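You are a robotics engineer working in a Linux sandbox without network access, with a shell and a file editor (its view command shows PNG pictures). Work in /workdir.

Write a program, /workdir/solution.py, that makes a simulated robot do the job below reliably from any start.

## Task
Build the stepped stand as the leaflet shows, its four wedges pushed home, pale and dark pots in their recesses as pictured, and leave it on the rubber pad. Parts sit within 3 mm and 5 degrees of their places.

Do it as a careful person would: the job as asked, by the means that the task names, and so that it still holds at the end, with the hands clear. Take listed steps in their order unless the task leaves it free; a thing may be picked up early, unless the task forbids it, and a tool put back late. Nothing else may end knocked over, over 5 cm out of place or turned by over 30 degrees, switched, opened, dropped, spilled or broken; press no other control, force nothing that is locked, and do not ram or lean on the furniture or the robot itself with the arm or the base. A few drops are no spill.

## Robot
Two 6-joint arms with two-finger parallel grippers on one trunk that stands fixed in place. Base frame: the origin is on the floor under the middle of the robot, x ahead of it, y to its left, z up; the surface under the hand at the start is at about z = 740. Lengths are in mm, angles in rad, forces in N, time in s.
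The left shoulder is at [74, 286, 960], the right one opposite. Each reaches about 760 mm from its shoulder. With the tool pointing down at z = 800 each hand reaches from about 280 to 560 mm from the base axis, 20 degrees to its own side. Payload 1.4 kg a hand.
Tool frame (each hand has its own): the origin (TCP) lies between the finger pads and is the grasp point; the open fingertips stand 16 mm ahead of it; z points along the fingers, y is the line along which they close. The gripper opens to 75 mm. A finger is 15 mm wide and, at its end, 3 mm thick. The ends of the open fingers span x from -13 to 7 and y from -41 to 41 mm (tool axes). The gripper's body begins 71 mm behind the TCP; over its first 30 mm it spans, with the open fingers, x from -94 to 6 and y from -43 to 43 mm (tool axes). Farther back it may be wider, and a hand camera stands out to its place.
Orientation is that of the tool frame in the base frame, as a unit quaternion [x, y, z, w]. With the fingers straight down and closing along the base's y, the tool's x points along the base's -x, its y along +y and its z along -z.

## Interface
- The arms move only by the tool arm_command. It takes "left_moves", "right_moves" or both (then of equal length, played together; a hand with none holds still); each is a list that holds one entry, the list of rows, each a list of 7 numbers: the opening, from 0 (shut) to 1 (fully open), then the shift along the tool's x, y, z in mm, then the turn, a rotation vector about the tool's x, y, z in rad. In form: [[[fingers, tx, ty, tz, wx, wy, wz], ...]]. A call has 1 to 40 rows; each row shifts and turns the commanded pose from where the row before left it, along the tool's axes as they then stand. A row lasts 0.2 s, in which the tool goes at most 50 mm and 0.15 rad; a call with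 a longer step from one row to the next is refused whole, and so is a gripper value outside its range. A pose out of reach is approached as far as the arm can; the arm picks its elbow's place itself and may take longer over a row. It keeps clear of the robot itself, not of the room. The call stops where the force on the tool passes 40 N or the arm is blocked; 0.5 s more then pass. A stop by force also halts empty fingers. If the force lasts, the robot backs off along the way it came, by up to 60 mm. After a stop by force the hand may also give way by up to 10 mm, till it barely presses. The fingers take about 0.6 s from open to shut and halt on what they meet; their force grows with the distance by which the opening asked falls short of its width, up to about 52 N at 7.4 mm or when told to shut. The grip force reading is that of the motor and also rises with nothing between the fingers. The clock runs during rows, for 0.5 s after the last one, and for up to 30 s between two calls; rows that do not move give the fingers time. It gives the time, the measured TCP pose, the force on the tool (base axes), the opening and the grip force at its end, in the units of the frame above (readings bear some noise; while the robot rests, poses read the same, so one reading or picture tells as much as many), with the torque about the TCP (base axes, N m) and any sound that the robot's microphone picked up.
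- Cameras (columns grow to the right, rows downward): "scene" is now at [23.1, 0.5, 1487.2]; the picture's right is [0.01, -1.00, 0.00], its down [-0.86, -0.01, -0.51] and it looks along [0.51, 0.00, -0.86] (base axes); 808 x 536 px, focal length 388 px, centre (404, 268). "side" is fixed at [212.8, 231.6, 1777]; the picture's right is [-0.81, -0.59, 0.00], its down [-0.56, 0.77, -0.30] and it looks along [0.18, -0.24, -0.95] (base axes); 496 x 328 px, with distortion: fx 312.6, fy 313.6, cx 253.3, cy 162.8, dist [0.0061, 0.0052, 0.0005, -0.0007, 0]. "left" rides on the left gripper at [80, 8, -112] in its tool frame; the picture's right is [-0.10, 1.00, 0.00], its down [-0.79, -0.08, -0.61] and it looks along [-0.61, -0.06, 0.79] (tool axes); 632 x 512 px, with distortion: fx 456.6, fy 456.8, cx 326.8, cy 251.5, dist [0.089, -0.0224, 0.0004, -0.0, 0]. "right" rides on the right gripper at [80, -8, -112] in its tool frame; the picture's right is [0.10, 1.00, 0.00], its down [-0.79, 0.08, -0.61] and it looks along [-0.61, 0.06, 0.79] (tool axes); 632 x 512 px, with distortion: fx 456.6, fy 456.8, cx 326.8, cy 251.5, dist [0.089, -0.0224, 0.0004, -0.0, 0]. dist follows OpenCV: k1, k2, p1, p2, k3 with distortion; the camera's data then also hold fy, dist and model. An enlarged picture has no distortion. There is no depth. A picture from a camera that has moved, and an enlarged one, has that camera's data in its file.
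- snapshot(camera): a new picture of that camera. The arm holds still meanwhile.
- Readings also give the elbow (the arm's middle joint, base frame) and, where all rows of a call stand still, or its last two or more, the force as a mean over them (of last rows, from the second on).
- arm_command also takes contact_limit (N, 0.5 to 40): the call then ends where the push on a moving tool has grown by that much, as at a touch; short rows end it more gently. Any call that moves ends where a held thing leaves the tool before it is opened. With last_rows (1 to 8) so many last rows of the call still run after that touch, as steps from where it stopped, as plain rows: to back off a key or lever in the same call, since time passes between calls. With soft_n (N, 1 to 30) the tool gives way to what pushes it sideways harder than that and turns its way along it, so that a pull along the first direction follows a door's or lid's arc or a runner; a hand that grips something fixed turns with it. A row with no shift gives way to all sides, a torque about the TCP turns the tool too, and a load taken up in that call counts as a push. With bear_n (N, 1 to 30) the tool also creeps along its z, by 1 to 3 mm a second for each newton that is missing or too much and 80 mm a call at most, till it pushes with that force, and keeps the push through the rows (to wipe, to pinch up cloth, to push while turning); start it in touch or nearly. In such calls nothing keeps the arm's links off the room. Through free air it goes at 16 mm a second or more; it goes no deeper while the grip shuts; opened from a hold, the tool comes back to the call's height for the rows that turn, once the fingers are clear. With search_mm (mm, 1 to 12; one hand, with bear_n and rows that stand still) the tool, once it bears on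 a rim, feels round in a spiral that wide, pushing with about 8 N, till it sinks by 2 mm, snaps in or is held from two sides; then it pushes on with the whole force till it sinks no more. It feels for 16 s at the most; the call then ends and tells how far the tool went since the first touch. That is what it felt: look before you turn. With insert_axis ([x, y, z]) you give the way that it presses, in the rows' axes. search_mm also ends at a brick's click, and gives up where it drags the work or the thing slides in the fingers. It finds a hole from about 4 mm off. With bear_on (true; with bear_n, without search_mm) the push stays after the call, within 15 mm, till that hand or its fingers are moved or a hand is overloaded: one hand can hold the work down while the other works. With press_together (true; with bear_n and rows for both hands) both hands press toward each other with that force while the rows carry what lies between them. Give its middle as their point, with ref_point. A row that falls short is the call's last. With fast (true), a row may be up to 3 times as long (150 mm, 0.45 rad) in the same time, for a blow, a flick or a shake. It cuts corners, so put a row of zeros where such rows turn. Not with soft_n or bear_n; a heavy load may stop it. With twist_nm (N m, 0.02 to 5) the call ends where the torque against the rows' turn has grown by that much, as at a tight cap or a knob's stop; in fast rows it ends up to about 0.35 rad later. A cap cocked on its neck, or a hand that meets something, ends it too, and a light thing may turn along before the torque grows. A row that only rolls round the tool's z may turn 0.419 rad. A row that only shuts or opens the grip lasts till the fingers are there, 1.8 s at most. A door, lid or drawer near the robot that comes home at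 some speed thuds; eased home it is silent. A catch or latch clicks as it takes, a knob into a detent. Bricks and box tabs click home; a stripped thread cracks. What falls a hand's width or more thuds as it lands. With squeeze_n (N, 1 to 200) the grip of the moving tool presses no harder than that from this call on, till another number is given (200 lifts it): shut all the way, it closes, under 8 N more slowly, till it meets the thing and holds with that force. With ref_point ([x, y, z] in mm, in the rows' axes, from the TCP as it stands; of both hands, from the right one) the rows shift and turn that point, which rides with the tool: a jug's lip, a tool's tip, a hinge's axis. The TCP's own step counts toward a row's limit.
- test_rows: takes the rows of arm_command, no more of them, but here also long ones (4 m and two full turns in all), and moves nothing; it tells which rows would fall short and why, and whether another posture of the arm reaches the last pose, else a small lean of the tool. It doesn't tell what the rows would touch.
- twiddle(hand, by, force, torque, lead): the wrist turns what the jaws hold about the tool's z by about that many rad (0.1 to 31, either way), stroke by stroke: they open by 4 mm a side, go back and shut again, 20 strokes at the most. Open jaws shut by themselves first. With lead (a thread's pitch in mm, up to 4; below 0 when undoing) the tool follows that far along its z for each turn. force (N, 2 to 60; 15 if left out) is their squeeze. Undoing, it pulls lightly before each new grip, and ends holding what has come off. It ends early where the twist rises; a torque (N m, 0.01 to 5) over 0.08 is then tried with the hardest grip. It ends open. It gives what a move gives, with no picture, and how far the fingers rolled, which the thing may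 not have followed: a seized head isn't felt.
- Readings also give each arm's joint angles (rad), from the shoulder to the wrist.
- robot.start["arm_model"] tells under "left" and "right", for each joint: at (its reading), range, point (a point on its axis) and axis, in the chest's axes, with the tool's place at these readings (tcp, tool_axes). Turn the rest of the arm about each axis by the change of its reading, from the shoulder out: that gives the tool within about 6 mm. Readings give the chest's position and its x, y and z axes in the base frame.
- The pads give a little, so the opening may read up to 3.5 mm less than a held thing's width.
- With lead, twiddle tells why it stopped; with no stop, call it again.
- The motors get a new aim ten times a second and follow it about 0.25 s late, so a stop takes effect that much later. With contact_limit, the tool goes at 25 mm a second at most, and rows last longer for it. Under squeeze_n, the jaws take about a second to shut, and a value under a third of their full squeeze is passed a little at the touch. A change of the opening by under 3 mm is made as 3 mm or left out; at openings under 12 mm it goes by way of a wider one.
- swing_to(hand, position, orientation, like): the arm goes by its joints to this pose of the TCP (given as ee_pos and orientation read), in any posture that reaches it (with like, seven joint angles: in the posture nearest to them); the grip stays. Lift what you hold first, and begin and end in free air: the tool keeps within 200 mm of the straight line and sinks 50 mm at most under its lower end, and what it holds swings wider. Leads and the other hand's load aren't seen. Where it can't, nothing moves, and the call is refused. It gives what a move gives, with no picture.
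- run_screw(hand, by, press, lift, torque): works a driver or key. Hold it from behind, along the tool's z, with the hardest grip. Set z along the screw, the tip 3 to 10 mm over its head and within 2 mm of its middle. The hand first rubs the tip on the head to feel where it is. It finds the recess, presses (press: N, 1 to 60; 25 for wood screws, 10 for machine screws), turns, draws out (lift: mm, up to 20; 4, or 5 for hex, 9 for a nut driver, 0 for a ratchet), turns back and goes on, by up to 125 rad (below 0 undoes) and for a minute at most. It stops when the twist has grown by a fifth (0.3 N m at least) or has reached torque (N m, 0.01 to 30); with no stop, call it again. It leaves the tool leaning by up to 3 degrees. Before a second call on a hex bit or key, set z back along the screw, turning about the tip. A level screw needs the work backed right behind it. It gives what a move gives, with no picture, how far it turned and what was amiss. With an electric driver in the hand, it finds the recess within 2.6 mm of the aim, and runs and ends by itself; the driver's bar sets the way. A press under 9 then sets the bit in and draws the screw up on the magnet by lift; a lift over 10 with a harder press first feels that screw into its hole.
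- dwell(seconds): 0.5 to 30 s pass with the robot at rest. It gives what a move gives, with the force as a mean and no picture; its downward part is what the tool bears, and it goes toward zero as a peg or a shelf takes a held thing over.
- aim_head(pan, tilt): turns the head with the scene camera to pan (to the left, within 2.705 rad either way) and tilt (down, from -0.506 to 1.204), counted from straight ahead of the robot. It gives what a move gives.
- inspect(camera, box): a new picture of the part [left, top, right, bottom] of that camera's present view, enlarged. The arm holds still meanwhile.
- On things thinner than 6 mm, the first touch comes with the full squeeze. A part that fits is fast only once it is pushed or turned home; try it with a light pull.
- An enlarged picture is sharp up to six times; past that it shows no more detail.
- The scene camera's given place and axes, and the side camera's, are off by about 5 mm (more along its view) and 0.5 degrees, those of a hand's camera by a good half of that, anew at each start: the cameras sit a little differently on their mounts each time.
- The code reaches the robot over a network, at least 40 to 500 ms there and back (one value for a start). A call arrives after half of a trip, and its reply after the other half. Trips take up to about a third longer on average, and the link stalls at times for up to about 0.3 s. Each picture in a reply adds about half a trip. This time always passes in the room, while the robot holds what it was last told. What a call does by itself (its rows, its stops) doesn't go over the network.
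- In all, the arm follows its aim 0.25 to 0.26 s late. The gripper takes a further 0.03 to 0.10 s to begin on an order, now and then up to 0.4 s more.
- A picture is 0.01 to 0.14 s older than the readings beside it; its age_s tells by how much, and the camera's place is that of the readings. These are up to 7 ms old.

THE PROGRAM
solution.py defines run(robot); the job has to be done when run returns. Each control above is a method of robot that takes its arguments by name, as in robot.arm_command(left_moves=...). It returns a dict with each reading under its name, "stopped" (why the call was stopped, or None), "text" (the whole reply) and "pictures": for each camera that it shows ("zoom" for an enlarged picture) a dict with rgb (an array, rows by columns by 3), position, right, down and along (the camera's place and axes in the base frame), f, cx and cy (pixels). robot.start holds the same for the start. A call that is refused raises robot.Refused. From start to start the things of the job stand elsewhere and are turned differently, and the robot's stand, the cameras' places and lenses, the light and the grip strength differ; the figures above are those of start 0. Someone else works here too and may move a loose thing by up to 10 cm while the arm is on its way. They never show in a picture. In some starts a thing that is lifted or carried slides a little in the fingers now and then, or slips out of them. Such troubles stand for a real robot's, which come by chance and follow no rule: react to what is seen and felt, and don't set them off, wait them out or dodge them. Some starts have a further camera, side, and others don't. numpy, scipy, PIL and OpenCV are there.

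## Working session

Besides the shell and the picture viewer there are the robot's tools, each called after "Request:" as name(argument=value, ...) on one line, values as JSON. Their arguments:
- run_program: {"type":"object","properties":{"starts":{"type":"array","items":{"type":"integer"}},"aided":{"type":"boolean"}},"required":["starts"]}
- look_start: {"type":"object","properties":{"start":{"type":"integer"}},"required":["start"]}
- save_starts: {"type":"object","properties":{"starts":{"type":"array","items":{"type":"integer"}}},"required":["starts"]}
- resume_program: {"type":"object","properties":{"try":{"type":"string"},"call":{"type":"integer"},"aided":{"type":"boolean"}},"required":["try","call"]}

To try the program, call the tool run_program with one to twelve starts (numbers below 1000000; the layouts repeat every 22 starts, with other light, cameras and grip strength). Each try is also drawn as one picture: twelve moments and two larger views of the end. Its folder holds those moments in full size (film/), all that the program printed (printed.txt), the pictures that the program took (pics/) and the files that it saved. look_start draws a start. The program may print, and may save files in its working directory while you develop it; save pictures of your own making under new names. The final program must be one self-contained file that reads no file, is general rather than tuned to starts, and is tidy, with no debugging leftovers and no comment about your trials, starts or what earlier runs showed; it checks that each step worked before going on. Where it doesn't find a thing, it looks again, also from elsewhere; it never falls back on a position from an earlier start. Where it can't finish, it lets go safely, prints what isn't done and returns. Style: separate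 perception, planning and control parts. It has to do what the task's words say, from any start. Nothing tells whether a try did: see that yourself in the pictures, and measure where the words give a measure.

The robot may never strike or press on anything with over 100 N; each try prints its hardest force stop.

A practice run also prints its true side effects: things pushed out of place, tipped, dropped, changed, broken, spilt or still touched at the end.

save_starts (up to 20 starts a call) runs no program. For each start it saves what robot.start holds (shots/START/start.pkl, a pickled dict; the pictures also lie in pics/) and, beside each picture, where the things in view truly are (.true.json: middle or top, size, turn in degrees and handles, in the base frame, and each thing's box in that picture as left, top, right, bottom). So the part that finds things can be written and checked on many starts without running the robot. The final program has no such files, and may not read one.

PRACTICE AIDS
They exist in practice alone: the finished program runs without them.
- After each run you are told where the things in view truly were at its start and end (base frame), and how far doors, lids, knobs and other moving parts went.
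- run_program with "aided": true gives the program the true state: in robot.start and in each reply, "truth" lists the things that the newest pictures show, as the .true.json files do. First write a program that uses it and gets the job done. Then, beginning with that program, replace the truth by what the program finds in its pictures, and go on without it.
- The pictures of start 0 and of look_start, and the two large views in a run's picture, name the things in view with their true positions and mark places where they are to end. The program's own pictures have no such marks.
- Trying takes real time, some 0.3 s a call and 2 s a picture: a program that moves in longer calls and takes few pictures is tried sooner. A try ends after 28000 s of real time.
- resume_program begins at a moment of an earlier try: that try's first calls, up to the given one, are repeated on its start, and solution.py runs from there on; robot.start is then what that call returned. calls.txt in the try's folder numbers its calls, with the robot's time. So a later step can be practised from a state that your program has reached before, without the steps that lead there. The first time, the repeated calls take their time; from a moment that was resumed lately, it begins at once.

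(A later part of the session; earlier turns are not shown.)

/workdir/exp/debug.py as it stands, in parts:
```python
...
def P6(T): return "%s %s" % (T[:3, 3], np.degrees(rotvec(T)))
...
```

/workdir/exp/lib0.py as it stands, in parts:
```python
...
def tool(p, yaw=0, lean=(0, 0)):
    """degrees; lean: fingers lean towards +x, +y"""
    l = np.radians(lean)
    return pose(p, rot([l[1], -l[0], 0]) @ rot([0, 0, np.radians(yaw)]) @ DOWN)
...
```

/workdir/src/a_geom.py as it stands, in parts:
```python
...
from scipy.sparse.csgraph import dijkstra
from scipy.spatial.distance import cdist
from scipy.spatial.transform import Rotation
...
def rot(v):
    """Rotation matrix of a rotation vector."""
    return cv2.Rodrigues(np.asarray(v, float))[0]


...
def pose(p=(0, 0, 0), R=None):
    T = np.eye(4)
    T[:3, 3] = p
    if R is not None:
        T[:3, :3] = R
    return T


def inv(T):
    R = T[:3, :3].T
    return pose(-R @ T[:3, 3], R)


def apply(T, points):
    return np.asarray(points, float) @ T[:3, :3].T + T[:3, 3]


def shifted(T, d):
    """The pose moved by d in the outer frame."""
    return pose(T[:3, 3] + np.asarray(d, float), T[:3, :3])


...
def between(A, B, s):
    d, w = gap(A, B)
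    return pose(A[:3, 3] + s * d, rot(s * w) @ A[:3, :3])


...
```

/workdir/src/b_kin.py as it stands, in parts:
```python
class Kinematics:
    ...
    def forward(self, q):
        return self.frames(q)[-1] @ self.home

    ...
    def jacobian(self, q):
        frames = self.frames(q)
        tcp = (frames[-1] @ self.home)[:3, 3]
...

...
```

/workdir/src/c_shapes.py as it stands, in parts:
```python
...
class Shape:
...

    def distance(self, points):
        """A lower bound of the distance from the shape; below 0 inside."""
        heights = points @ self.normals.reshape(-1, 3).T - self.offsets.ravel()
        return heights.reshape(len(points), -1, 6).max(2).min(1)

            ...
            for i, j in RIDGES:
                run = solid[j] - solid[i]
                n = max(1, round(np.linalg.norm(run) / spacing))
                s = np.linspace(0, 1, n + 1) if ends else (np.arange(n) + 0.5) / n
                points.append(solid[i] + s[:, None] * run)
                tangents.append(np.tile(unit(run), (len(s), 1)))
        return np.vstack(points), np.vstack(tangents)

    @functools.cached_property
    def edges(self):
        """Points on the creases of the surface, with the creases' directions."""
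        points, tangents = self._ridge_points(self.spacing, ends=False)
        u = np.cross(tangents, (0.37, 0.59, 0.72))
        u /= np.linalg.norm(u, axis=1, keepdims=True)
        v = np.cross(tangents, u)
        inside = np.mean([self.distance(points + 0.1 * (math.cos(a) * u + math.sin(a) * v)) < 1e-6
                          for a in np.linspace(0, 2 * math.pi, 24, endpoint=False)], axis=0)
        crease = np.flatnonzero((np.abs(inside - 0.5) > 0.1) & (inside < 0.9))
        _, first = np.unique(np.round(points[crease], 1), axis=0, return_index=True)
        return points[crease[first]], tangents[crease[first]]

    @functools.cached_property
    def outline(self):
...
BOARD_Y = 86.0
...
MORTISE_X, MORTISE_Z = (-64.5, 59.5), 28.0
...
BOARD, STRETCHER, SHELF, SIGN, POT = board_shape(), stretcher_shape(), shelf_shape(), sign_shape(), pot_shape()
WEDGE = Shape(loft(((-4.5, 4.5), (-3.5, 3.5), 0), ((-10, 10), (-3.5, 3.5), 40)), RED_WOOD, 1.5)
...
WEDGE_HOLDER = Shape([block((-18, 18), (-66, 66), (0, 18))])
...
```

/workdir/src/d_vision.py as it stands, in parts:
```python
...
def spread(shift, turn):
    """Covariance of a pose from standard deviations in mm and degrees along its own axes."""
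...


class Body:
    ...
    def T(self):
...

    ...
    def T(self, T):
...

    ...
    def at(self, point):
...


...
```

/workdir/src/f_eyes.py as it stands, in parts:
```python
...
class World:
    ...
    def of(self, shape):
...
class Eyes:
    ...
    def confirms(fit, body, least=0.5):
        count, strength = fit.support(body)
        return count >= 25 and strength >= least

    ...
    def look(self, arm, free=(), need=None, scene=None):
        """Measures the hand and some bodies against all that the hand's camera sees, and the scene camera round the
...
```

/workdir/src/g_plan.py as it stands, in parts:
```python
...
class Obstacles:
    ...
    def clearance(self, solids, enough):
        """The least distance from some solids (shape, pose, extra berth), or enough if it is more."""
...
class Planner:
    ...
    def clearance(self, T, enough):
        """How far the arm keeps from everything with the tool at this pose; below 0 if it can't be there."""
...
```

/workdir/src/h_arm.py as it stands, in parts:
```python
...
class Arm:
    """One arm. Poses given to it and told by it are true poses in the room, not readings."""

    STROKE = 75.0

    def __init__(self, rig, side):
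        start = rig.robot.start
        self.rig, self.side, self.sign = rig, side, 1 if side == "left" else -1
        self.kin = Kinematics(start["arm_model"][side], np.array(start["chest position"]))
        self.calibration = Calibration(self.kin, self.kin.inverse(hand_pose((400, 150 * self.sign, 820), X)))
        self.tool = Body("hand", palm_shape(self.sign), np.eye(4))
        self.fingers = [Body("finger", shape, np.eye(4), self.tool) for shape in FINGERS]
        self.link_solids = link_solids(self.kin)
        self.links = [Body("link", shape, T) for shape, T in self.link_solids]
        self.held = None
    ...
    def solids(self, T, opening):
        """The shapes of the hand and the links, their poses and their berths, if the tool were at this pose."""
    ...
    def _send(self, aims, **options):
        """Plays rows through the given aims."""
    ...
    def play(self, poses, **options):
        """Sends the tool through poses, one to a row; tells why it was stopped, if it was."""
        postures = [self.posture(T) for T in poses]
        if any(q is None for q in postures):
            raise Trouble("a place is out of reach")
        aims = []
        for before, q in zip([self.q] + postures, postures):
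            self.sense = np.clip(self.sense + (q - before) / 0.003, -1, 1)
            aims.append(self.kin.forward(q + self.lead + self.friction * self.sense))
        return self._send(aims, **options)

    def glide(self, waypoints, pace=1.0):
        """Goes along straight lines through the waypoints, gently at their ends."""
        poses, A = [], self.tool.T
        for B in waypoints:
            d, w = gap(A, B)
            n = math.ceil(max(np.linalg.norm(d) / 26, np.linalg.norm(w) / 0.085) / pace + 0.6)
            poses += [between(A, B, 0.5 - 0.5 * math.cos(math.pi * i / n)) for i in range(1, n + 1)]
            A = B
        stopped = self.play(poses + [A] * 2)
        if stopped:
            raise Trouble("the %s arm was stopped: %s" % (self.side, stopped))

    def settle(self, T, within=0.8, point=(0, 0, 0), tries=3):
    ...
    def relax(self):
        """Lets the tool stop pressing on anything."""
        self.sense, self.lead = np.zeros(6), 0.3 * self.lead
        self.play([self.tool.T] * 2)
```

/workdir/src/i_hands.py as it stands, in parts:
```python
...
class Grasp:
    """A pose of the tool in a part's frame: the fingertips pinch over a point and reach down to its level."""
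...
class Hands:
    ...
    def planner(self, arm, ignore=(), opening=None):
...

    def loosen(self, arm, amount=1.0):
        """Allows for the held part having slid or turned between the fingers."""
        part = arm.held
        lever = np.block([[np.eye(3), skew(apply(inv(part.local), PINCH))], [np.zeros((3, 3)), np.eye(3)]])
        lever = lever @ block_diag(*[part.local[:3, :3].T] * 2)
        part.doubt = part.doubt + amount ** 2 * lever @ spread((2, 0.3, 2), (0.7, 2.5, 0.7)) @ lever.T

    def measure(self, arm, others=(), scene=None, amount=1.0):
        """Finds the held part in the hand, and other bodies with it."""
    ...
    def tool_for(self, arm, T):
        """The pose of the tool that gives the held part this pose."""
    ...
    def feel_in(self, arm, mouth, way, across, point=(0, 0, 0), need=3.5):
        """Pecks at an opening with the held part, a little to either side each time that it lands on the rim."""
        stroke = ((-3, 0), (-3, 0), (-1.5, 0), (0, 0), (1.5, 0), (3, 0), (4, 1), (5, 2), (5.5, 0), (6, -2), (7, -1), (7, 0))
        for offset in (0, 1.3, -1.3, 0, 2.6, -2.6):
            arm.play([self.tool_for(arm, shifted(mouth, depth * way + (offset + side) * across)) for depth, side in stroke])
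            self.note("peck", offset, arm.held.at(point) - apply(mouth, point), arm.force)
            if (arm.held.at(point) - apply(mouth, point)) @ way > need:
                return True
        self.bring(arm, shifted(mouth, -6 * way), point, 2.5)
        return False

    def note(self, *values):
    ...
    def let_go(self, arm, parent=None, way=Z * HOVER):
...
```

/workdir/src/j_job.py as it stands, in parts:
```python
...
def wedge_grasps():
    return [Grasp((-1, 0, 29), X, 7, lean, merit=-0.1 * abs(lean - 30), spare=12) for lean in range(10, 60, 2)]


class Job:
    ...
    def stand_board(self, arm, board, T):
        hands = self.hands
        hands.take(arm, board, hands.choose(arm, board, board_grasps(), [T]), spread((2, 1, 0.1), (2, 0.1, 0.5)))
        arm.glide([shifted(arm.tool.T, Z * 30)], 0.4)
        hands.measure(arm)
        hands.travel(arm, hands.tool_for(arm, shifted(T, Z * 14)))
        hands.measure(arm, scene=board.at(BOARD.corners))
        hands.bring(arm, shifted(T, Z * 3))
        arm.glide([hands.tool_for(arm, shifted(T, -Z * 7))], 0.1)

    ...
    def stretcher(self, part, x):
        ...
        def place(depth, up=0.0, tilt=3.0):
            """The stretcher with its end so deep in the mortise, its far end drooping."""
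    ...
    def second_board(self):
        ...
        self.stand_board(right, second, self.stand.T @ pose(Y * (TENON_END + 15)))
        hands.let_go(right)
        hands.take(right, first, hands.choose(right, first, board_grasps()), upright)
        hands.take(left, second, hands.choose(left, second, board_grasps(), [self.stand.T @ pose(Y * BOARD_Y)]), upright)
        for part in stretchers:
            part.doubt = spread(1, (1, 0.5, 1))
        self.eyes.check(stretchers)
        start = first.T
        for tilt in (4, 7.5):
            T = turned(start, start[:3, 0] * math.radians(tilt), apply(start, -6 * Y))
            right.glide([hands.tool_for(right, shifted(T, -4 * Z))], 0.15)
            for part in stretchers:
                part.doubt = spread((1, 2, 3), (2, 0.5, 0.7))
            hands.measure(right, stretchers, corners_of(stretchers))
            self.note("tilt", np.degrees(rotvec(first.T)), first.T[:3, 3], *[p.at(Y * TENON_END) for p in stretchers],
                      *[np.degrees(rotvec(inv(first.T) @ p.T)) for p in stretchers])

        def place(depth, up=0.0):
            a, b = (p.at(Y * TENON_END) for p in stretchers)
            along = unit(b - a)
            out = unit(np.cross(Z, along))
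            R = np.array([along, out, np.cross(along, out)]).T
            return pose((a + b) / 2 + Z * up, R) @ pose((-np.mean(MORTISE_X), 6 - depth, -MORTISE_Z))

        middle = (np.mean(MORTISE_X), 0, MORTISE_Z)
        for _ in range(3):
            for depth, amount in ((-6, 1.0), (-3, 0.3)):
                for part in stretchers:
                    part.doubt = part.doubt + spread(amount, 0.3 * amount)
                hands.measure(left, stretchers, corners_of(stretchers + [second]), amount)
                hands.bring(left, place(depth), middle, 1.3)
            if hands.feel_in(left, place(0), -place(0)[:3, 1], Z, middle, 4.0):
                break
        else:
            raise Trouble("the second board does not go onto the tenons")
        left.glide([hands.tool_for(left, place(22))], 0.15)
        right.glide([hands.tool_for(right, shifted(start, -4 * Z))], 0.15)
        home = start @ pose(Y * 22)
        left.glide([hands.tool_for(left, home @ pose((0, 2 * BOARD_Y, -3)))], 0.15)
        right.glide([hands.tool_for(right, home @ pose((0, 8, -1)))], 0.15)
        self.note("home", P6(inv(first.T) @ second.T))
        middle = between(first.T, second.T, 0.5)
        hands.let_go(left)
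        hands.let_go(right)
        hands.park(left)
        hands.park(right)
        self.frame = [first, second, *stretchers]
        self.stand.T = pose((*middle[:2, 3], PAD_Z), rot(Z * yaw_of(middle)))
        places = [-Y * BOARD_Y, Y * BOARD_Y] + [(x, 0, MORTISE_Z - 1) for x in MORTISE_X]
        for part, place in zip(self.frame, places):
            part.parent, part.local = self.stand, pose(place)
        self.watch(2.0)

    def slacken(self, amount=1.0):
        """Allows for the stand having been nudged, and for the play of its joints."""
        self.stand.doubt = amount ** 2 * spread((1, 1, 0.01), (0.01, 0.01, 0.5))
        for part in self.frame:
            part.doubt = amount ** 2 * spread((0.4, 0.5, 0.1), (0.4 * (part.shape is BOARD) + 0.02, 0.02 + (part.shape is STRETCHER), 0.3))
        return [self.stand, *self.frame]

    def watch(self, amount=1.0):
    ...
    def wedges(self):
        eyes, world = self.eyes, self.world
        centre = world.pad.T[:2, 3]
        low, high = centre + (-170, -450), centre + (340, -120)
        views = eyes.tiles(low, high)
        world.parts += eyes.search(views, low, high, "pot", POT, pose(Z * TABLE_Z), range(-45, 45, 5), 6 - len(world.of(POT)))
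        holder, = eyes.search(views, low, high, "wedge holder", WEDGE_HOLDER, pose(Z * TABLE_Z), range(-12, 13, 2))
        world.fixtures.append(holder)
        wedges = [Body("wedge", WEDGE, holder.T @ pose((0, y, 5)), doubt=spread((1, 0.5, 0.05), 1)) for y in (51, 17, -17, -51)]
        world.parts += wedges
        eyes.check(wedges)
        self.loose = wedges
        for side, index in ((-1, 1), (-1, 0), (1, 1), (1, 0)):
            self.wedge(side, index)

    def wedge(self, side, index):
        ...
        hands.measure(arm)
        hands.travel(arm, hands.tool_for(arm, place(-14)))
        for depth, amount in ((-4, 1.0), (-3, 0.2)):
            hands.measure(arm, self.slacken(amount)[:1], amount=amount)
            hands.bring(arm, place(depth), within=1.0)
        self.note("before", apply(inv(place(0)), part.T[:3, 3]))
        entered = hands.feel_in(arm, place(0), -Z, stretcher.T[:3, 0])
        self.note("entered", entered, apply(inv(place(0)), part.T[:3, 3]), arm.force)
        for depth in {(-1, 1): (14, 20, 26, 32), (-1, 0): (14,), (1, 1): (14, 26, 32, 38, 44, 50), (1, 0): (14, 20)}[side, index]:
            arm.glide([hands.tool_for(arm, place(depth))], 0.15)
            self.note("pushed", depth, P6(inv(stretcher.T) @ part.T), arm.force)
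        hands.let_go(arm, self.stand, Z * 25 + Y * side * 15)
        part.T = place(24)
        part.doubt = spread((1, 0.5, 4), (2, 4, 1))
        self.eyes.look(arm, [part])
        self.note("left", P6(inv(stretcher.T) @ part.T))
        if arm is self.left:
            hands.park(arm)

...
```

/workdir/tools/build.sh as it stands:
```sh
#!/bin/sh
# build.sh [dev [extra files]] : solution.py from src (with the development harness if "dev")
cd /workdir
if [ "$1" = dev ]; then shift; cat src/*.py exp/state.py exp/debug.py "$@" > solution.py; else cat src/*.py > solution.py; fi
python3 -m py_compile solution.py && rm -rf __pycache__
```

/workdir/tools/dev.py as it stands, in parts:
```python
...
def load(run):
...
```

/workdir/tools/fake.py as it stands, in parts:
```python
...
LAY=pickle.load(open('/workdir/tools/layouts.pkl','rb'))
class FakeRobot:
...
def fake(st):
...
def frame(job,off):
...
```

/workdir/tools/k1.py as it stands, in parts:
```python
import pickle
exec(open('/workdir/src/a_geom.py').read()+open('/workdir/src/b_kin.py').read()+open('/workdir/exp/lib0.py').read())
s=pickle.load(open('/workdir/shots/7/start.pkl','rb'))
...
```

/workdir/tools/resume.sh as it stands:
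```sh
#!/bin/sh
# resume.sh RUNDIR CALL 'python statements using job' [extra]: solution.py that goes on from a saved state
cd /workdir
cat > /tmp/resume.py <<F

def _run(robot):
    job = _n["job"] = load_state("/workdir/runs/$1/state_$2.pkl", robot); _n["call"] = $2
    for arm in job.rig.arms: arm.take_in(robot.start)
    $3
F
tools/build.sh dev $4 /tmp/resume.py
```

View /workdir/pics/a.png

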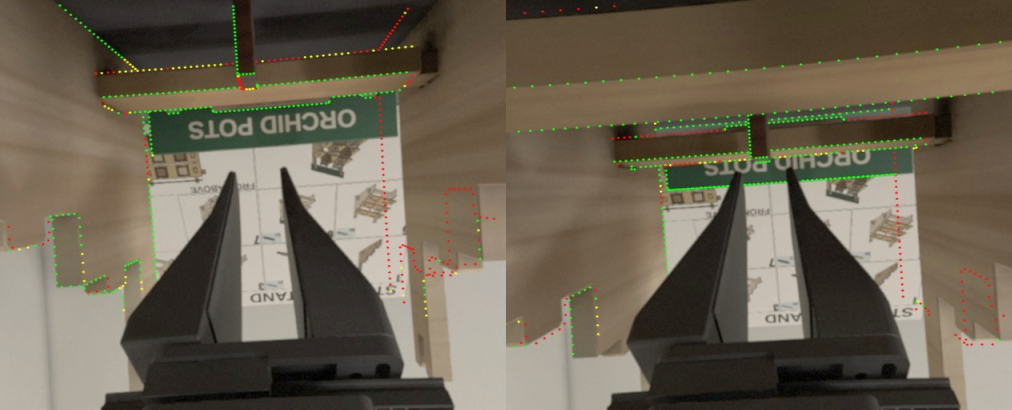

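```bash
cd /workdir/tools && cat > v2.py <<'E'
from fake import *
job=Job(FakeRobot(6))
A=[];b=[]
for side,arm in zip(('left','right'),job.rig.arms):
    for d in ('019_start6','020_start6','021_start6'):
        for m in pickle.load(open('/workdir/runs/%s/moves.pkl'%d,'rb')):
            if m['side']!=side or m['aims'][-1] is None or np.linalg.norm(m['F'])<4: continue
            J=arm.kin.jacobian(m['q']).copy(); J[:3]/=1000
            dq=m['q']-m['aims'][-1]
            A.append(np.linalg.inv(J.T)[:3]*dq); b.append(m['F'])
            print(side[0],m['n'],m['F'],np.round(dq*1e3), np.round(J[:3].T@m['F'],2))
A=np.vstack(A); b=np.concatenate(b)
k=np.linalg.lstsq(A,b,rcond=None)[0]; print(k,'rms',b.std(),(A@k-b).std(),len(b)//3)
E
python3 v2.py
```

```text
l 86 [-1.6  3.9  1.9] [-17. -10.  13.  18.   6.  -5.] [-1.01 -0.19  0.79  0.68  0.32  0.08]
l 122 [0.7 2.6 5.2] [ -8. -12.   0.  36.   2.  -2.] [-0.81 -1.56 -0.72 -0.23  0.12 -0.04]
l 209 [-1.8  5.1  1.8] [-16.  -6.  20.  92.  78. -73.] [-1.27 -0.03  1.32  0.73  0.74 -0.23]
l 89 [-1.8  5.3  2.5] [-16. -14.  14.  34.  14.  -6.] [-1.41 -0.29  1.01  0.88  0.43  0.09]
l 90 [-1.6  7.4  1. ] [-30. -13.  19.  72.  51.   1.] [-2.19  0.57  1.81  1.26  0.78  0.08]
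l 91 [-2.3  8.6  8.3] [-26. -37.  15. 139. 108.  14.] [-2.42 -2.38  0.42  1.19  0.6   0.11]
l 127 [-1.   5.9  6.3] [-14. -16.  19.  29.   5. -16.] [-1.13 -1.31  0.49  0.48  0.21  0.05]
l 129 [-0.4  2.2  5. ] [ -4. -22.   5.  35.   5. -11.] [-0.4  -1.53 -0.49 -0.14 -0.08  0.01]
r 145 [0.  2.3 3.3] [  2. -21.  -6.  45.  -3. -12.] [ 0.73 -1.94 -1.51 -0.64 -0.01  0.09]
r 146 [-1.6 -1.1  5.2] [  3. -25. -10.  54.  -3. -19.] [ 0.37 -2.57 -1.17  0.09  0.23 -0.06]
r 147 [-1.6 -0.5  4.4] [  6. -33.  -5.  45.  -2. -24.] [ 0.56 -2.21 -1.07  0.    0.12 -0.03]
r 148 [-1.8 -2.2  3.8] [  3. -36.  -6.  43.   2. -24.] [ 0.1  -1.73 -0.49  0.4   0.23 -0.1 ]
r 149 [-1.5 -0.7  7.9] [  3. -54.  -5.  45.  18. -27.] [ 0.45 -4.07 -2.14 -0.2   0.39 -0.05]
r 156 [-1.   0.8  4.1] [  2.  -9. -32.  61.  12. -10.] [ 0.67 -2.08 -1.25 -0.22  0.    0.02]
r 158 [-1.1 -0.5  6.2] [  5. -32. -22.  34.  35. -13.] [ 0.3  -3.06 -1.62 -0.1   0.23 -0.03]
r 159 [-1.6  0.   7.5] [  7. -46. -16.  26.  39. -12.] [ 0.68 -3.74 -2.06 -0.21  0.17 -0.01]
r 160 [-2.2 -1.9  8.4] [  9. -53. -18.  26.  44. -16.] [ 0.32 -4.01 -1.82  0.19  0.33 -0.1 ]
r 161 [-3.4 -1.4 10.9] [ 10. -64. -40.  56.  45. -14.] [ 0.99 -5.27 -2.53  0.09  0.26 -0.08]
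r 55 [-0.7 -1.5  5. ] [ -2. -15. -11.  39.  -5.  -4.] [-0.34 -1.6  -0.89 -0.05  0.32 -0.08]
r 140 [-1.4 -0.5  4.4] [  3. -24.  -3.  68. -22. -23.] [ 0.43 -2.1  -1.01  0.03  0.1  -0.03]
r 161 [-0.9  0.8  4.4] [ 1. -8. -4. 15.  4. -3.] [ 0.43 -1.51 -1.2  -0.33 -0.07  0.04]
r 185 [ 0.4 -3.5  2.1] [-14. -11.  10.  35.  39. -40.] [-1.2  -0.53  0.15  0.33  0.61 -0.17]
r 221 [-2.2 -1.2  4.1] [ -7. -20.  -5.  15.  -4.  -1.] [-0.03 -1.2  -0.12  0.27 -0.36  0.08]
r 223 [-1.3 -1.5  3.6] [ -6. -17.  -2.  17.  -6.   5.] [-0.3  -1.11 -0.28  0.14 -0.22  0.04]
r 224 [-2.  -1.2  4.3] [ -5. -21.   2.  21.  -2.  13.] [-0.06 -1.28 -0.22  0.24 -0.37  0.07]
r 225 [-2.7 -3.1  5.3] [ -3. -21.   2.  35.  -3.   8.] [-0.61 -1.49 -0.04  0.43 -0.25  0.11]
r 226 [-2.5 -2.2  2.9] [ -5. -14.  -6.  35.  -0.   4.] [-0.32 -0.65  0.4   0.47 -0.13  0.1 ]
r 230 [-1.7 -2.6  4.8] [ -7. -17. -11.  39.  -9.   3.] [-0.62 -1.48 -0.34  0.2  -0.23  0.06]
r 231 [-1.9 -3.3  6.8] [-13. -32. -10.  51. -19.  13.] [-0.84 -2.17 -0.69  0.15 -0.34  0.06]
r 232 [-3.3 -4.8  9.7] [-17. -42. -10.  63. -28.  12.] [-1.12 -3.   -0.75  0.34 -0.53  0.11]
r 233 [-3.7 -5.9  8.4] [-19. -40. -14.  64. -36.  15.] [-1.45 -2.41 -0.16  0.54 -0.3   0.14]
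r 257 [-1.6 -2.4  3.2] [ -4. -12.  -7.  12. -10.  -4.] [-0.28 -0.52  0.22  0.29 -0.08  0.07]
r 259 [-0.9 -2.7  6. ] [-10. -14. -12.  33. -12.   0.] [-0.47 -1.32 -0.59  0.01 -0.2   0.03]
[54.58 41.17 24.43 11.87 -8.36  3.46] rms 3.765223020952472 2.0502510145224297 33
```

```bash
cd /workdir && python3 - <<'E'
s=open('src/c_shapes.py').read()
s=s.replace('''    def distance(self, points):''','''    @functools.cached_property
    def heft(self):
        """The weight in N, if it is of light wood, and where that acts."""
        volumes = np.array([ConvexHull(solid).volume for solid in self.solids])
        return 5e-6 * volumes.sum(), volumes @ self.solids.mean(1) / volumes.sum()

    def distance(self, points):''')
open('src/c_shapes.py','w').write(s)
s=open('src/a_geom.py').read()
s=s.replace("from scipy.spatial.distance","from scipy.spatial import ConvexHull\nfrom scipy.spatial.distance")
open('src/a_geom.py','w').write(s)

s=open('src/h_arm.py').read()
s=s.replace("""    STROKE = 75.0
""","""    STROKE = 75.0
    STIFFNESS = np.array([80.0, 80, 80, 10, 10, 10]) * 1000
    effort = None
""")
s=s.replace('''        for before, q in zip([self.q] + postures, postures):
            self.sense = np.clip(self.sense + (q - before) / 0.003, -1, 1)
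            aims.append(self.kin.forward(q + self.lead + self.friction * self.sense))
        return self._send(aims, **options)
''','''        for before, q in zip([self.q] + postures, postures):
            self.sense = np.clip(self.sense + (q - before) / 0.003, -1, 1)
            aims.append(self.kin.forward(q + self.lead + self.friction * self.sense + self._strain(q)))
        return self._send(aims, **options)

    def _strain(self, q):
        """How far the soft joints must be asked beyond a posture for the tool to exert its effort there."""
        if self.effort is None:
            return 0.0
        force, point = self.effort
        return self.kin.jacobian(q).T @ np.r_[force, np.cross(self.kin.forward(q)[:3, :3] @ point, force)] / self.STIFFNESS

    def bear(self):
        """Takes the held part's weight."""
        weight, centre = self.held.shape.heft
        self.effort = weight * Z, apply(self.held.local, centre)
''')
s=s.replace("self.sense, self.lead = np.zeros(6), 0.3 * self.lead","self.sense, self.lead, self.effort = np.zeros(6), 0.5 * self.lead, None")
open('src/h_arm.py','w').write(s)

s=open('src/i_hands.py').read()
s=s.replace('''        for offset in (0, 1.3, -1.3, 0, 2.6, -2.6):
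            arm.play([self.tool_for(arm, shifted(mouth, depth * way + (offset + side) * across)) for depth, side in stroke])
            self.note("peck", offset, arm.held.at(point) - apply(mouth, point), arm.force)
            if (arm.held.at(point) - apply(mouth, point)) @ way > need:
                return True
''','''        drift = np.zeros(3)
        for offset in (0, 1.3, -1.3, 0, 2.6, -2.6):
            arm.play([self.tool_for(arm, shifted(mouth, depth * way + (offset + side) * across - drift))
                      for depth, side in stroke])
            reached = arm.held.at(point) - apply(mouth, point)
            self.note("peck", offset, reached, arm.force)
            if reached @ way > need:
                return True
            drift += 0.4 * (reached - way * (reached @ way) - offset * across)
''')
s=s.replace('''    def loosen(self''','''    def lift(self, arm, height):
        arm.bear()
        arm.glide([shifted(arm.tool.T, Z * height)], 0.4)
        self.measure(arm)

    def loosen(self''')
open('src/i_hands.py','w').write(s)

s=open('src/f_eyes.py').read()
s=s.replace("return count >= 25 and strength >= least","return count >= (12 if body.shape is WEDGE else 25) and strength >= least")
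open('src/f_eyes.py','w').write(s)

s=open('src/j_job.py').read()
import re
s,n=re.subn(r"arm.glide\(\[shifted\(arm.tool.T, Z \* (\d+)\)\], 0.4\)\n        hands.measure\(arm\)",r"hands.lift(arm, \1)",s); print(n)
s=s.replace("""        arm.glide([hands.tool_for(arm, shifted(T, -Z * 7))], 0.1)""","""        arm.effort = None
        arm.glide([hands.tool_for(arm, shifted(T, -Z * 3))], 0.1)""")
s=s.replace("for tilt in (4, 7.5):","for tilt in (4, 8):")
s=s.replace("""        middle = (np.mean(MORTISE_X), 0, MORTISE_Z)
""","""        middle = (np.mean(MORTISE_X), 0, MORTISE_Z)
        left.bear()
""")
a=s.index("        left.glide([hands.tool_for(left, place(22))]"); b=s.index("        middle = between(first.T")
s=s[:a]+'''        left.glide([hands.tool_for(left, place(24))], 0.15)
        right.glide([hands.tool_for(right, shifted(start, -4 * Z))], 0.15)
        for beyond in (3, 7, 10):
            left.glide([hands.tool_for(left, start @ pose((0, 2 * BOARD_Y - beyond, 1.5)))], 0.15)
            self.note("home", P6(inv(first.T) @ second.T), left.force)
'''+s[b:]
s=s.replace("spread((0.4, 0.5, 0.1), (0.4 *","spread((0.4, 0.5 * amount, 0.1), (0.4 *")
s=s.replace("self.watch(2.0)","self.watch(2.0)\n        self.watch(0.5)")
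open('src/j_job.py','w').write(s)
E
tools/resume.sh 021_start6 116 'job.second_board(); job.wedges()'
```

```text
4
```

Request:
resume_program(try="021_start6", call=116)

```text
start 6: the program ran to its end; ended at 339 s after 103 calls; force stops 0; side effects: none; picture: runs/022_start6/film.png
truly, at the start (base frame, mm): rubber pad top [365.0, 0.0, 744.0], turned -90.0 degrees; stepped side board middle [349.0, -179.0, 847.0], turned 0.0 degrees; stepped side board middle [349.0, -231.0, 847.0], turned 0.0 degrees; tenoned stretcher middle [522.0, 248.0, 746.0], turned -87.0 degrees; tenoned stretcher middle [577.0, 299.0, 746.0], turned -91.0 degrees; wedge middle [520.0, -259.0, 765.0], turned 0.0 degrees; wedge middle [520.0, -293.0, 765.0], turned 0.0 degrees; wedge middle [520.0, -327.0, 765.0], turned 0.0 degrees; wedge middle [520.0, -361.0, 765.0], turned 0.0 degrees; step shelf middle [246.0, 261.0, 745.0], turned -91.0 degrees; pale little pot middle [549.0, -188.0, 768.0], turned -72.0 degrees; dark little pot middle [262.0, -300.0, 768.0], turned 67.0 degrees; step shelf middle [353.0, 260.0, 745.0], turned -91.0 degrees; dark little pot middle [613.0, -289.0, 768.0], turned 17.0 degrees; pale little pot middle [358.0, -325.0, 768.0], turned -67.0 degrees; step shelf middle [442.0, 291.0, 745.0], turned -96.0 degrees
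truly, at the end (base frame, mm): rubber pad top [365.0, 0.0, 744.0], turned -90.0 degrees; stepped side board middle [357.0, -101.0, 846.0], turned 0.0 degrees; stepped side board middle [356.0, 71.0, 846.0], turned 0.0 degrees; tenoned stretcher middle [416.0, -15.0, 772.0], turned -90.0 degrees; tenoned stretcher middle [292.0, -15.0, 772.0], turned -90.0 degrees; wedge middle [369.0, -14.0, 764.0], turned 1.0 degrees; wedge middle [520.0, -293.0, 765.0], turned 0.0 degrees; wedge middle [520.0, -327.0, 765.0], turned 0.0 degrees; wedge middle [520.0, -361.0, 765.0], turned 0.0 degrees; step shelf middle [246.0, 261.0, 745.0], turned -91.0 degrees; pale little pot middle [549.0, -188.0, 768.0], turned -72.0 degrees; dark little pot middle [262.0, -300.0, 768.0], turned 67.0 degrees; step shelf middle [353.0, 260.0, 745.0], turned -91.0 degrees; dark little pot middle [613.0, -289.0, 768.0], turned 17.0 degrees; pale little pot middle [358.0, -325.0, 768.0], turned -67.0 degrees; step shelf middle [442.0, 291.0, 745.0], turned -96.0 degrees
AttributeError: 'NoneType' object has no attribute 'opening'
```

```bash
cd /workdir; grep -v END runs/022_start6/log.txt | grep -E "NOTE|STATE|chose|Z \*|File" | cut -c1-150 | head -70; grep -A3 "o 11.50" runs/022_start6/log.txt | head -8 | cut -c1-150
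```

```text
[116 0s] STATE second_board 116
[120 186s]   chose (array([28.,  0., 88.]), 'lean 35', 'merit -0.8') 0.0s
[144 227s]   chose (array([28.,  0., 88.]), 'lean 35', 'merit -0.8') 0.0s
[154 241s]   chose (array([28.,  0., 88.]), 'lean 45', 'merit -2.2') 0.0s
[168 258s] NOTE tilt [2.4 0.1 0.4] [358.6 -93.  744.4] [292.2 115.6 760.3] [416.2 119.4 761.4] [-5.6 -1.2  0.3] [-5.4 -1.1  0.4]
[171 261s] NOTE tilt [ 6.7 -0.1  0.2] [359.1 -93.2 744.7] [293.3 113.7 775.5] [417.2 119.6 777.4] [-5.6 -1.2  0.3] [-5.5 -0.9  0.3]
[180 273s] NOTE peck 0 [-2.2 -0.3 -1. ] [-0.5  1.2 -1.5]
[181 276s] NOTE peck 1.30 [ 0.6 -5.1  2.6] [-1.6  1.2 -0.4]
[184 284s] NOTE home [ -1.4 175.3   4.7] [ 1.1 -0.1  0.2] [-1.1  1.  -0.4]
[185 285s] NOTE home [ -1.6 172.3   4.6] [1.3 0.1 0.4] [-0.4  1.5  0. ]
[186 287s] NOTE home [ -1.  172.    4.8] [ 1.8 -0.1  0.4] [0.1 2.1 0.8]
[195 303s] NOTE stand [358.4  -6.9 744. ] [-0.  -0.   0.4] (np.int64(1205), 0.8961154653992022)
[195 303s] NOTE board [ -0.  -86.1   0. ] [-0.  -0.  -0.3] (np.int64(362), 0.8419144699049479)
[195 303s] NOTE board [-0.5 86.4 -0. ] [-0.2 -0.  -0.2] (np.int64(344), 0.8748255161224002)
[195 303s] NOTE stretcher [-64.5   0.2  27.1] [-0.  -0.6 -0. ] (np.int64(262), 0.9444217250320369)
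[195 303s] NOTE stretcher [60.  -0.1 27.1] [-0.  -1.1  0.2] (np.int64(237), 0.9435214499559312)
[196 303s] NOTE stand [358.4  -6.9 744. ] [-0.  -0.   0.4] (np.int64(1204), 0.8964909787017297)
[196 303s] NOTE board [ -0.  -86.1   0. ] [-0.  -0.  -0.3] (np.int64(362), 0.8444043832425081)
[196 303s] NOTE board [-0.5 86.4 -0. ] [-0.2 -0.  -0.2] (np.int64(343), 0.8777906059992121)
[196 303s] NOTE stretcher [-64.5   0.2  27.1] [-0.  -0.6 -0. ] (np.int64(262), 0.939633475756507)
[196 303s] NOTE stretcher [60.  -0.1 27.1] [-0.  -1.2  0.2] (np.int64(237), 0.9433145553920537)
[196 303s] STATE wedges 196
[199 303s] STATE wedge 199
[199 303s] NOTE wedge [ 522.7 -250.8  745. ] [-0.7 -0.  -0. ]
[199 303s]   chose None 0.1s
[199 303s]   chose (array([-1.,  0., 29.]), 'lean 30', 'merit -0.0') 0.0s
[219 338s] NOTE stood True [1.7 1.5 0. ] [0. 0. 1.]
[219 338s]   chose None 0.0s
  File "solution.py", line 1695, in run
  File "solution.py", line 1706, in _run
  File "solution.py", line 1535, in wedges
  File "solution.py", line 1556, in wedge
  File "solution.py", line 1242, in take
[117 178s]   r 2 at [379.5 -91.4 847.8] miss [ 0.1 -0.  -0.3] F [ 0.  -0.1 -0.7] o 11.50
[118 179s]   r 1 at [379.6 -91.4 847.9] miss [ 0.  -0.  -0.4] F [-0.3 -0.5  0. ] o 29.60
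[119 181s]   r 7 at [380.8 -90.5 893.5] miss [-1.2 -0.9 -0.6] F [ 0.2  0.4 -1.2] o 29.60
[119 181s] > route 
--
[131 201s]   r 1 at [ 373.3 -222.3  849.3] miss [-0.4 -0.3 -0.4] F [0.4 1.2 0.8] o 11.50
[132 203s]   r 6 at [ 373.4 -222.6  878.7] miss [-0.1  0.4  0.6] F [ 1.1  0.6 -2.3] o 11.50
[133 203s]   fit 3 0.3s 733/0.73 | hand 93/0.77 d[0.6 0.3 0.2] [-0.   0.2  0. ]; board 93/0.77 d[-0.9 -0.4  0.3] [-0.1  0.2 -0.1]
```

```bash
cd /workdir/tools && cat > v1.py <<'E'
from fake import *
def wedge_at(S,s,x,depth,tilt):
    R=rot(X*-s*math.radians(tilt))@np.array([-s*Y,s*X,Z]).T
    spare=16.3-9-max(depth,0)*math.tan(math.radians(tilt+7.8))
    return S@pose((x,s*(92+4.5+max(spare,0)/2),33-depth),R)
def rng(ok): return '%s-%s'%(min(ok),max(ok)) if ok else 'none'
for st in range(20):
    job=fake(st); w=job.world; h=job.hands; out=[]
    W=w.of(WEDGE); S=frame(job,(-10,-14))
    pl=h.planner(job.right,opening=19,ignore=w.of(WEDGE_HOLDER))
    for b in W: out.append(rng([l for l in range(0,65,2) if pl.clearance(shifted(b.T@Grasp((-1,0,30),X,7,l).T,Z*0),5)>2]))
    pl=h.planner(job.right,opening=17,ignore=w.of(STRETCHER))
    for tilt,d in ((7.8,24),(7.8,12),(7.8,8),(16,10)):
        out.append('|')
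        for x in MORTISE_X: out.append(rng([l for l in range(10,65,2) if min(pl.clearance(wedge_at(S,-1,x,d,tilt)@Grasp((-1,0,30),X,7,l).T,5) for d in (0,d))>2]))
    print(st,LAY[st]['p'],*out)
E
python3 v1.py
```

```text
0 [415.   0.] 6-44 6-44 6-56 8-56 | 34-38 none | 24-44 44-44 | 16-44 44-44 | 10-36 34-36
1 [415. -50.] 6-56 6-62 8-44 10-44 | 34-44 44-58 | 24-48 44-62 | 16-50 44-62 | 10-42 34-54
2 [415. -50.] 6-56 6-44 8-44 10-44 | 34-56 none | 24-62 44-44 | 16-62 44-44 | 10-36 34-36
3 [ 315. -100.] 0-56 0-44 0-44 0-62 | 34-40 none | 24-44 44-44 | 16-44 44-44 | 10-36 34-36
4 [415.   0.] 6-56 6-62 6-44 8-44 | 34-58 none | 24-62 44-44 | 16-62 44-44 | 10-54 34-36
5 [365. -50.] 0-56 0-44 0-44 0-44 | 34-58 44-58 | 24-62 44-62 | 16-62 44-62 | 10-54 34-54
6 [365.   0.] 0-56 0-44 0-44 0-44 | 34-40 none | 24-44 44-44 | 16-44 44-44 | 10-36 34-36
7 [415.   0.] 6-44 6-44 6-44 8-62 | 34-38 44-58 | 24-44 44-62 | 16-44 44-62 | 10-36 34-54
8 [415.   0.] 8-44 6-44 6-44 8-44 | 34-40 44-44 | 24-44 44-44 | 16-44 44-44 | 10-36 34-36
9 [365. -50.] 0-44 0-44 0-54 0-44 | 34-38 44-58 | 24-44 44-62 | 16-44 44-62 | 10-36 34-54
10 [415. -50.] 6-56 6-62 8-44 10-44 | 34-58 none | 24-62 44-44 | 16-62 44-44 | 10-54 34-36
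11 [415.   0.] 6-56 6-62 6-44 8-44 | 34-58 none | 24-62 44-44 | 16-62 44-44 | 10-54 34-36
12 [415. -50.] 6-56 6-44 8-44 10-52 | 34-40 44-58 | 24-44 44-62 | 16-44 44-62 | 10-36 34-54
13 [ 365. -100.] 0-44 0-44 0-44 0-44 | 34-52 44-56 | 24-52 44-56 | 16-52 44-54 | 10-42 34-44
14 [ 415. -100.] 8-44 8-44 10-44 12-44 | 34-40 44-58 | 24-44 44-60 | 16-44 44-60 | 10-36 34-50
15 [315.   0.] 0-56 0-62 0-44 0-44 | 34-40 44-58 | 24-44 44-62 | 16-44 44-62 | 10-36 34-54
16 [415.   0.] 6-56 6-62 6-44 8-44 | 34-58 44-58 | 24-62 44-62 | 16-62 44-62 | 10-54 34-54
17 [365. -50.] 0-56 0-62 0-62 0-44 | 34-40 44-58 | 24-44 44-62 | 16-44 44-62 | 10-36 34-54
18 [415.   0.] 6-56 6-44 6-44 8-44 | 34-58 44-58 | 24-62 44-62 | 16-62 44-62 | 10-54 34-54
19 [365. -50.] 0-56 0-44 0-44 0-46 | 34-40 none | 24-44 44-44 | 16-44 44-44 | 10-36 34-36
```

```bash
cd /workdir && python3 - <<'E'
s=open('src/j_job.py').read()
a=s.index("        for depth in {(-1, 1)"); b=s.index("        hands.let_go(arm, self.stand")
s=s[:a]+'''        for depth in (14, 22, 28):
            arm.glide([hands.tool_for(arm, place(depth))], 0.15)
            self.note("pushed", depth, P6(inv(stretcher.T) @ part.T), arm.force)
        for force in {(-1, 0): (4, 8, 12, 16, 22, 12, 4, 0), (1, 1): (), (1, 0): (4, 8, 4, 0)}[side, index]:
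            arm.effort = -force * part.T[:3, 2], apply(part.local, (0, 0, 20))
            arm.play([hands.tool_for(arm, place(28))] * 4)
            self.note("pressed", force, P6(inv(stretcher.T) @ part.T), arm.force)
            if force in (0, 12, 22):
                self.eyes.look(arm, [part, *self.slacken()[:1]])
'''+s[b:]
s=s.replace("((-1, 1), (-1, 0), (1, 1), (1, 0))","((-1, 0), (1, 1), (1, 0))")
s=s.replace("Grasp((-1, 0, 29), X, 7, lean","Grasp((-1, 0, 30), X, 7, lean")
open('src/j_job.py','w').write(s)
E
tools/resume.sh 022_start6 196 'job.wedges()'; tail -2 runs/022_start6/calls.txt
```

```text
218 338.3 s arm_command
219 338.5 s snapshot
```

Request:
resume_program(try="022_start6", call=196)

```text
start 6: the program ran to its end; ended at 535 s after 128 calls; force stops 0; side effects: none; picture: runs/023_start6/film.png
truly, at the start (base frame, mm): rubber pad top [365.0, 0.0, 744.0], turned -90.0 degrees; stepped side board middle [349.0, -179.0, 847.0], turned 0.0 degrees; stepped side board middle [349.0, -231.0, 847.0], turned 0.0 degrees; tenoned stretcher middle [522.0, 248.0, 746.0], turned -87.0 degrees; tenoned stretcher middle [577.0, 299.0, 746.0], turned -91.0 degrees; wedge middle [520.0, -259.0, 765.0], turned 0.0 degrees; wedge middle [520.0, -293.0, 765.0], turned 0.0 degrees; wedge middle [520.0, -327.0, 765.0], turned 0.0 degrees; wedge middle [520.0, -361.0, 765.0], turned 0.0 degrees; step shelf middle [246.0, 261.0, 745.0], turned -91.0 degrees; pale little pot middle [549.0, -188.0, 768.0], turned -72.0 degrees; dark little pot middle [262.0, -300.0, 768.0], turned 67.0 degrees; step shelf middle [353.0, 260.0, 745.0], turned -91.0 degrees; dark little pot middle [613.0, -289.0, 768.0], turned 17.0 degrees;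 pale little pot middle [358.0, -325.0, 768.0], turned -67.0 degrees; step shelf middle [442.0, 291.0, 745.0], turned -96.0 degrees
truly, at the end (base frame, mm): rubber pad top [365.0, 0.0, 744.0], turned -90.0 degrees; stepped side board middle [356.0, -103.0, 846.0], turned -2.0 degrees; stepped side board middle [359.0, 72.0, 846.0], turned -1.0 degrees; tenoned stretcher middle [417.0, -16.0, 772.0], turned -91.0 degrees; tenoned stretcher middle [293.0, -14.0, 772.0], turned -91.0 degrees; wedge middle [291.0, -116.0, 785.0], turned 88.0 degrees; wedge middle [418.0, 87.0, 798.0], turned -91.0 degrees; wedge middle [371.0, -15.0, 764.0], turned 1.0 degrees; wedge middle [520.0, -361.0, 765.0], turned 0.0 degrees; step shelf middle [246.0, 261.0, 745.0], turned -91.0 degrees; pale little pot middle [549.0, -188.0, 768.0], turned -72.0 degrees; dark little pot middle [262.0, -300.0, 768.0], turned 67.0 degrees; step shelf middle [353.0, 260.0, 745.0], turned -91.0 degrees; dark little pot middle [613.0, -289.0, 768.0], turned 17.0 degrees; pale little pot middle [358.0, -325.0, 768.0], turned -67.0 degrees; step shelf middle [442.0, 291.0, 745.0], turned -96.0 degrees
<run_path>.Missing: the wedge is not where it was
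```

```bash
cd /workdir; grep -v END runs/023_start6/log.txt | grep -E "NOTE|STATE|chose|ound" | cut -c1-150 | head -70; awk -F'[][ ]' '$2>=222 && $2<=240' runs/023_start6/log.txt | grep fit | cut -c1-200
```

```text
[196 0s] STATE wedges 196
[199 0s] STATE wedge 199
[199 0s] NOTE wedge [ 522.7 -250.8  745. ] [-0.8 -0.  -0.1]
[199 0s]   chose (array([-1.,  0., 30.]), 'lean 36', 'merit -0.6') 0.1s
[215 333s] NOTE before [0.7 0.7 2.8]
[216 336s] NOTE peck 0 [-0.8  1.6 -2.1] [-1.9 -1.9  3.8]
[217 339s] NOTE peck 1.30 [-0.7 -1.7 -2.6] [-1.7 -1.9  4.4]
[218 342s] NOTE peck -1.30 [-2.8 -1.5 -3.5] [-2.1 -3.9  6.4]
[219 345s] NOTE peck 0 [-3.  -1.4 -3.9] [-3.1 -3.8  6.2]
[219 345s] NOTE entered True [-1.9  3.  -3.7] [-3.1 -3.8  6.2]
[220 347s] NOTE pushed 14 [  -1.8 -101.8   -1.8] [ 6.9 -5.1 88.6] [-1.3 -4.4  8.4]
[221 349s] NOTE pushed 22 [ -1.4 -97.5  -6.8] [ 7.5 -5.7 88.9] [-3.9 -6.2 12.3]
[222 351s] NOTE pushed 28 [ -1.9 -95.3  -6.6] [ 8.3 -6.  88.8] [-3.3 -9.6 17.6]
[223 352s] NOTE pressed 4 [ -2.  -95.6  -7.3] [ 8.4 -5.9 88.6] [ -2.7 -10.7  23. ]
[224 354s] NOTE pressed 8 [ -2.3 -95.4  -7.5] [ 8.5 -6.  88.5] [-2.6 -9.2 24.2]
[225 355s] NOTE pressed 12 [ -4.3 -96.  -10.3] [ 8.7 -5.6 88.6] [ -1.5 -10.6  26.6]
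[227 357s] NOTE pressed 16 [ -5.1 -95.9 -10.8] [ 8.9 -5.5 88.6] [ -3.2 -10.   28.7]
[228 359s] NOTE pressed 22 [ -8.7 -99.  -13.5] [ 8.8 -4.4 88.4] [-2.  -9.9 32.7]
[230 361s] NOTE pressed 12 [ -3.9 -96.6 -11.1] [ 8.3 -5.8 88.5] [-1.8 -8.8 24.5]
[232 362s] NOTE pressed 4 [ -1.9 -95.7  -9. ] [ 8.2 -6.2 88.8] [-3.3 -8.7 19. ]
[233 364s] NOTE pressed 0 [ -1.2 -94.9  -8.4] [ 8.5 -6.4 88.8] [-3.8 -6.8 14.7]
[238 368s] NOTE left [ -0.  -96.6 -17.7] [ 7.3 -7.3 92.3]
[238 368s] STATE wedge 238
[238 368s] NOTE wedge [ 522.7 -284.7  745. ] [-0.6  0.  -0.2]
[238 368s]   chose None 0.0s
[238 368s]   chose (array([-1.,  0., 30.]), 'lean 30', 'merit -0.0') 0.0s
[256 402s] NOTE stood True [-0.3 -0.8  0. ] [-0.  -0.   0.9]
[257 407s]   chose (array([-1.,  0., 30.]), 'lean 54', 'merit -2.4') 0.0s
[277 442s] NOTE before [ 0.9 -0.3  2.9]
[278 445s] NOTE peck 0 [ 0.4 -1.5 -1.8] [-0.9 -0.1  1.2]
[279 448s] NOTE peck 1.30 [-0.8 -0.9 -2.3] [-1.2  0.9  1.4]
[280 451s] NOTE peck -1.30 [-1.9  0.7 -3. ] [-2.7  1.3  4.7]
[281 454s] NOTE peck 0 [-1.7  0.7 -2.7] [-2.6  2.1  2.6]
[282 457s] NOTE peck 2.60 [-0.9  0.6 -2.6] [-1.1  3.   3.6]
[283 460s] NOTE peck -2.60 [-1.6  1.8 -2.9] [-2.2  1.5  4.3]
[287 466s] NOTE entered False [-0.7 -0.8  4.8] [-0.8 -0.5 -2.2]
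[288 468s] NOTE pushed 14 [ 0.9 95.3  8.1] [ -8.3  -7.5 -89.9] [-2.1  4.   4.9]
[289 470s] NOTE pushed 22 [ 3.2 93.5  7.6] [ -8.7  -8.9 -89.7] [-3.1  6.3  9.4]
[290 473s] NOTE pushed 28 [ 4.8 92.3  7.3] [ -9.4  -9.8 -90.1] [-3.1  6.6 10.5]
[294 477s] NOTE left [  0.  97. -18.] [ -6.1  -6.1 -89.8]
[295 483s] STATE wedge 295
[295 483s] NOTE wedge [ 522.8 -318.8  745. ] [-0.7  0.  -0.1]
[295 483s]   chose None 0.0s
[295 483s]   chose (array([-1.,  0., 30.]), 'lean 30', 'merit -0.0') 0.0s
[316 517s] NOTE stood True [ 2.7 -0.7  0. ] [-0.1  0.   1.8]
[317 523s]   chose (array([-1.,  0., 30.]), 'lean 58', 'merit -2.8') 0.1s
[226 355s]   fit 8 0.2s 239/0.46 | hand 29/0.56 d[-0.7 -1.6 -0.2] [ 0.2 -0.1 -0.1]; wedge 29/0.56 d[ 0.1  0.  -0.1] [0.1 0.2 0. ]; stand 192/0.38 d[-3.4 -3.6 -0. ] [ 0.  -0.   0.9]
[229 359s]   fit 9 0.2s 272/0.18 | hand 32/0.40 d[ 0.7 -0.7 -0.2] [-0.1  0.   0. ]; wedge 32/0.40 d[ 0.3  0.1 -0.2] [-0.   0.5  0.2]; stand 181/0.13 d[-0.5  0.2 -0. ] [ 0.  -0.  -0.6]
[231 361s]   fit 10 0.2s 252/0.47 | hand 33/0.40 d[-1.5 -3.5 -1.8] [-0.2  0.4  0.2]; wedge 33/0.40 d[ 0.2  0.  -0.1] [-0.1  0.4  0.1]; stand 199/0.46 d[-0.7  0.1 -0. ] [ 0.  -0.   0.2]
[234 364s]   fit 11 0.2s 253/0.62 | hand 32/0.46 d[-0.1 -1.3 -1.1] [ 0.  -0.3  0.2]; wedge 32/0.46 d[ 0.1  0.  -0.1] [0.  0.4 0.3]; stand 199/0.62 d[-0.5  3.4  0. ] [-0.  -0.   0.1]
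[238 368s]   fit 12 0.2s 344/0.74 | hand 0/0.00 d[ 0.6 -1.5 -2.6] [ 0.  -0.2 -0.2]; wedge 38/0.80 d[0.3 0.  0.3] [ 0.2 -1.4  2.5]
[240 376s]   fit 13 0.2s 468/0.77 | hand 0/0.00 d[0.2 0.9 0.8] [-0.1  0.2  0.2]; wedge 47/0.90 d[ 0.5 -0.7  0. ] [-0.8 -0.4  0.5]
```

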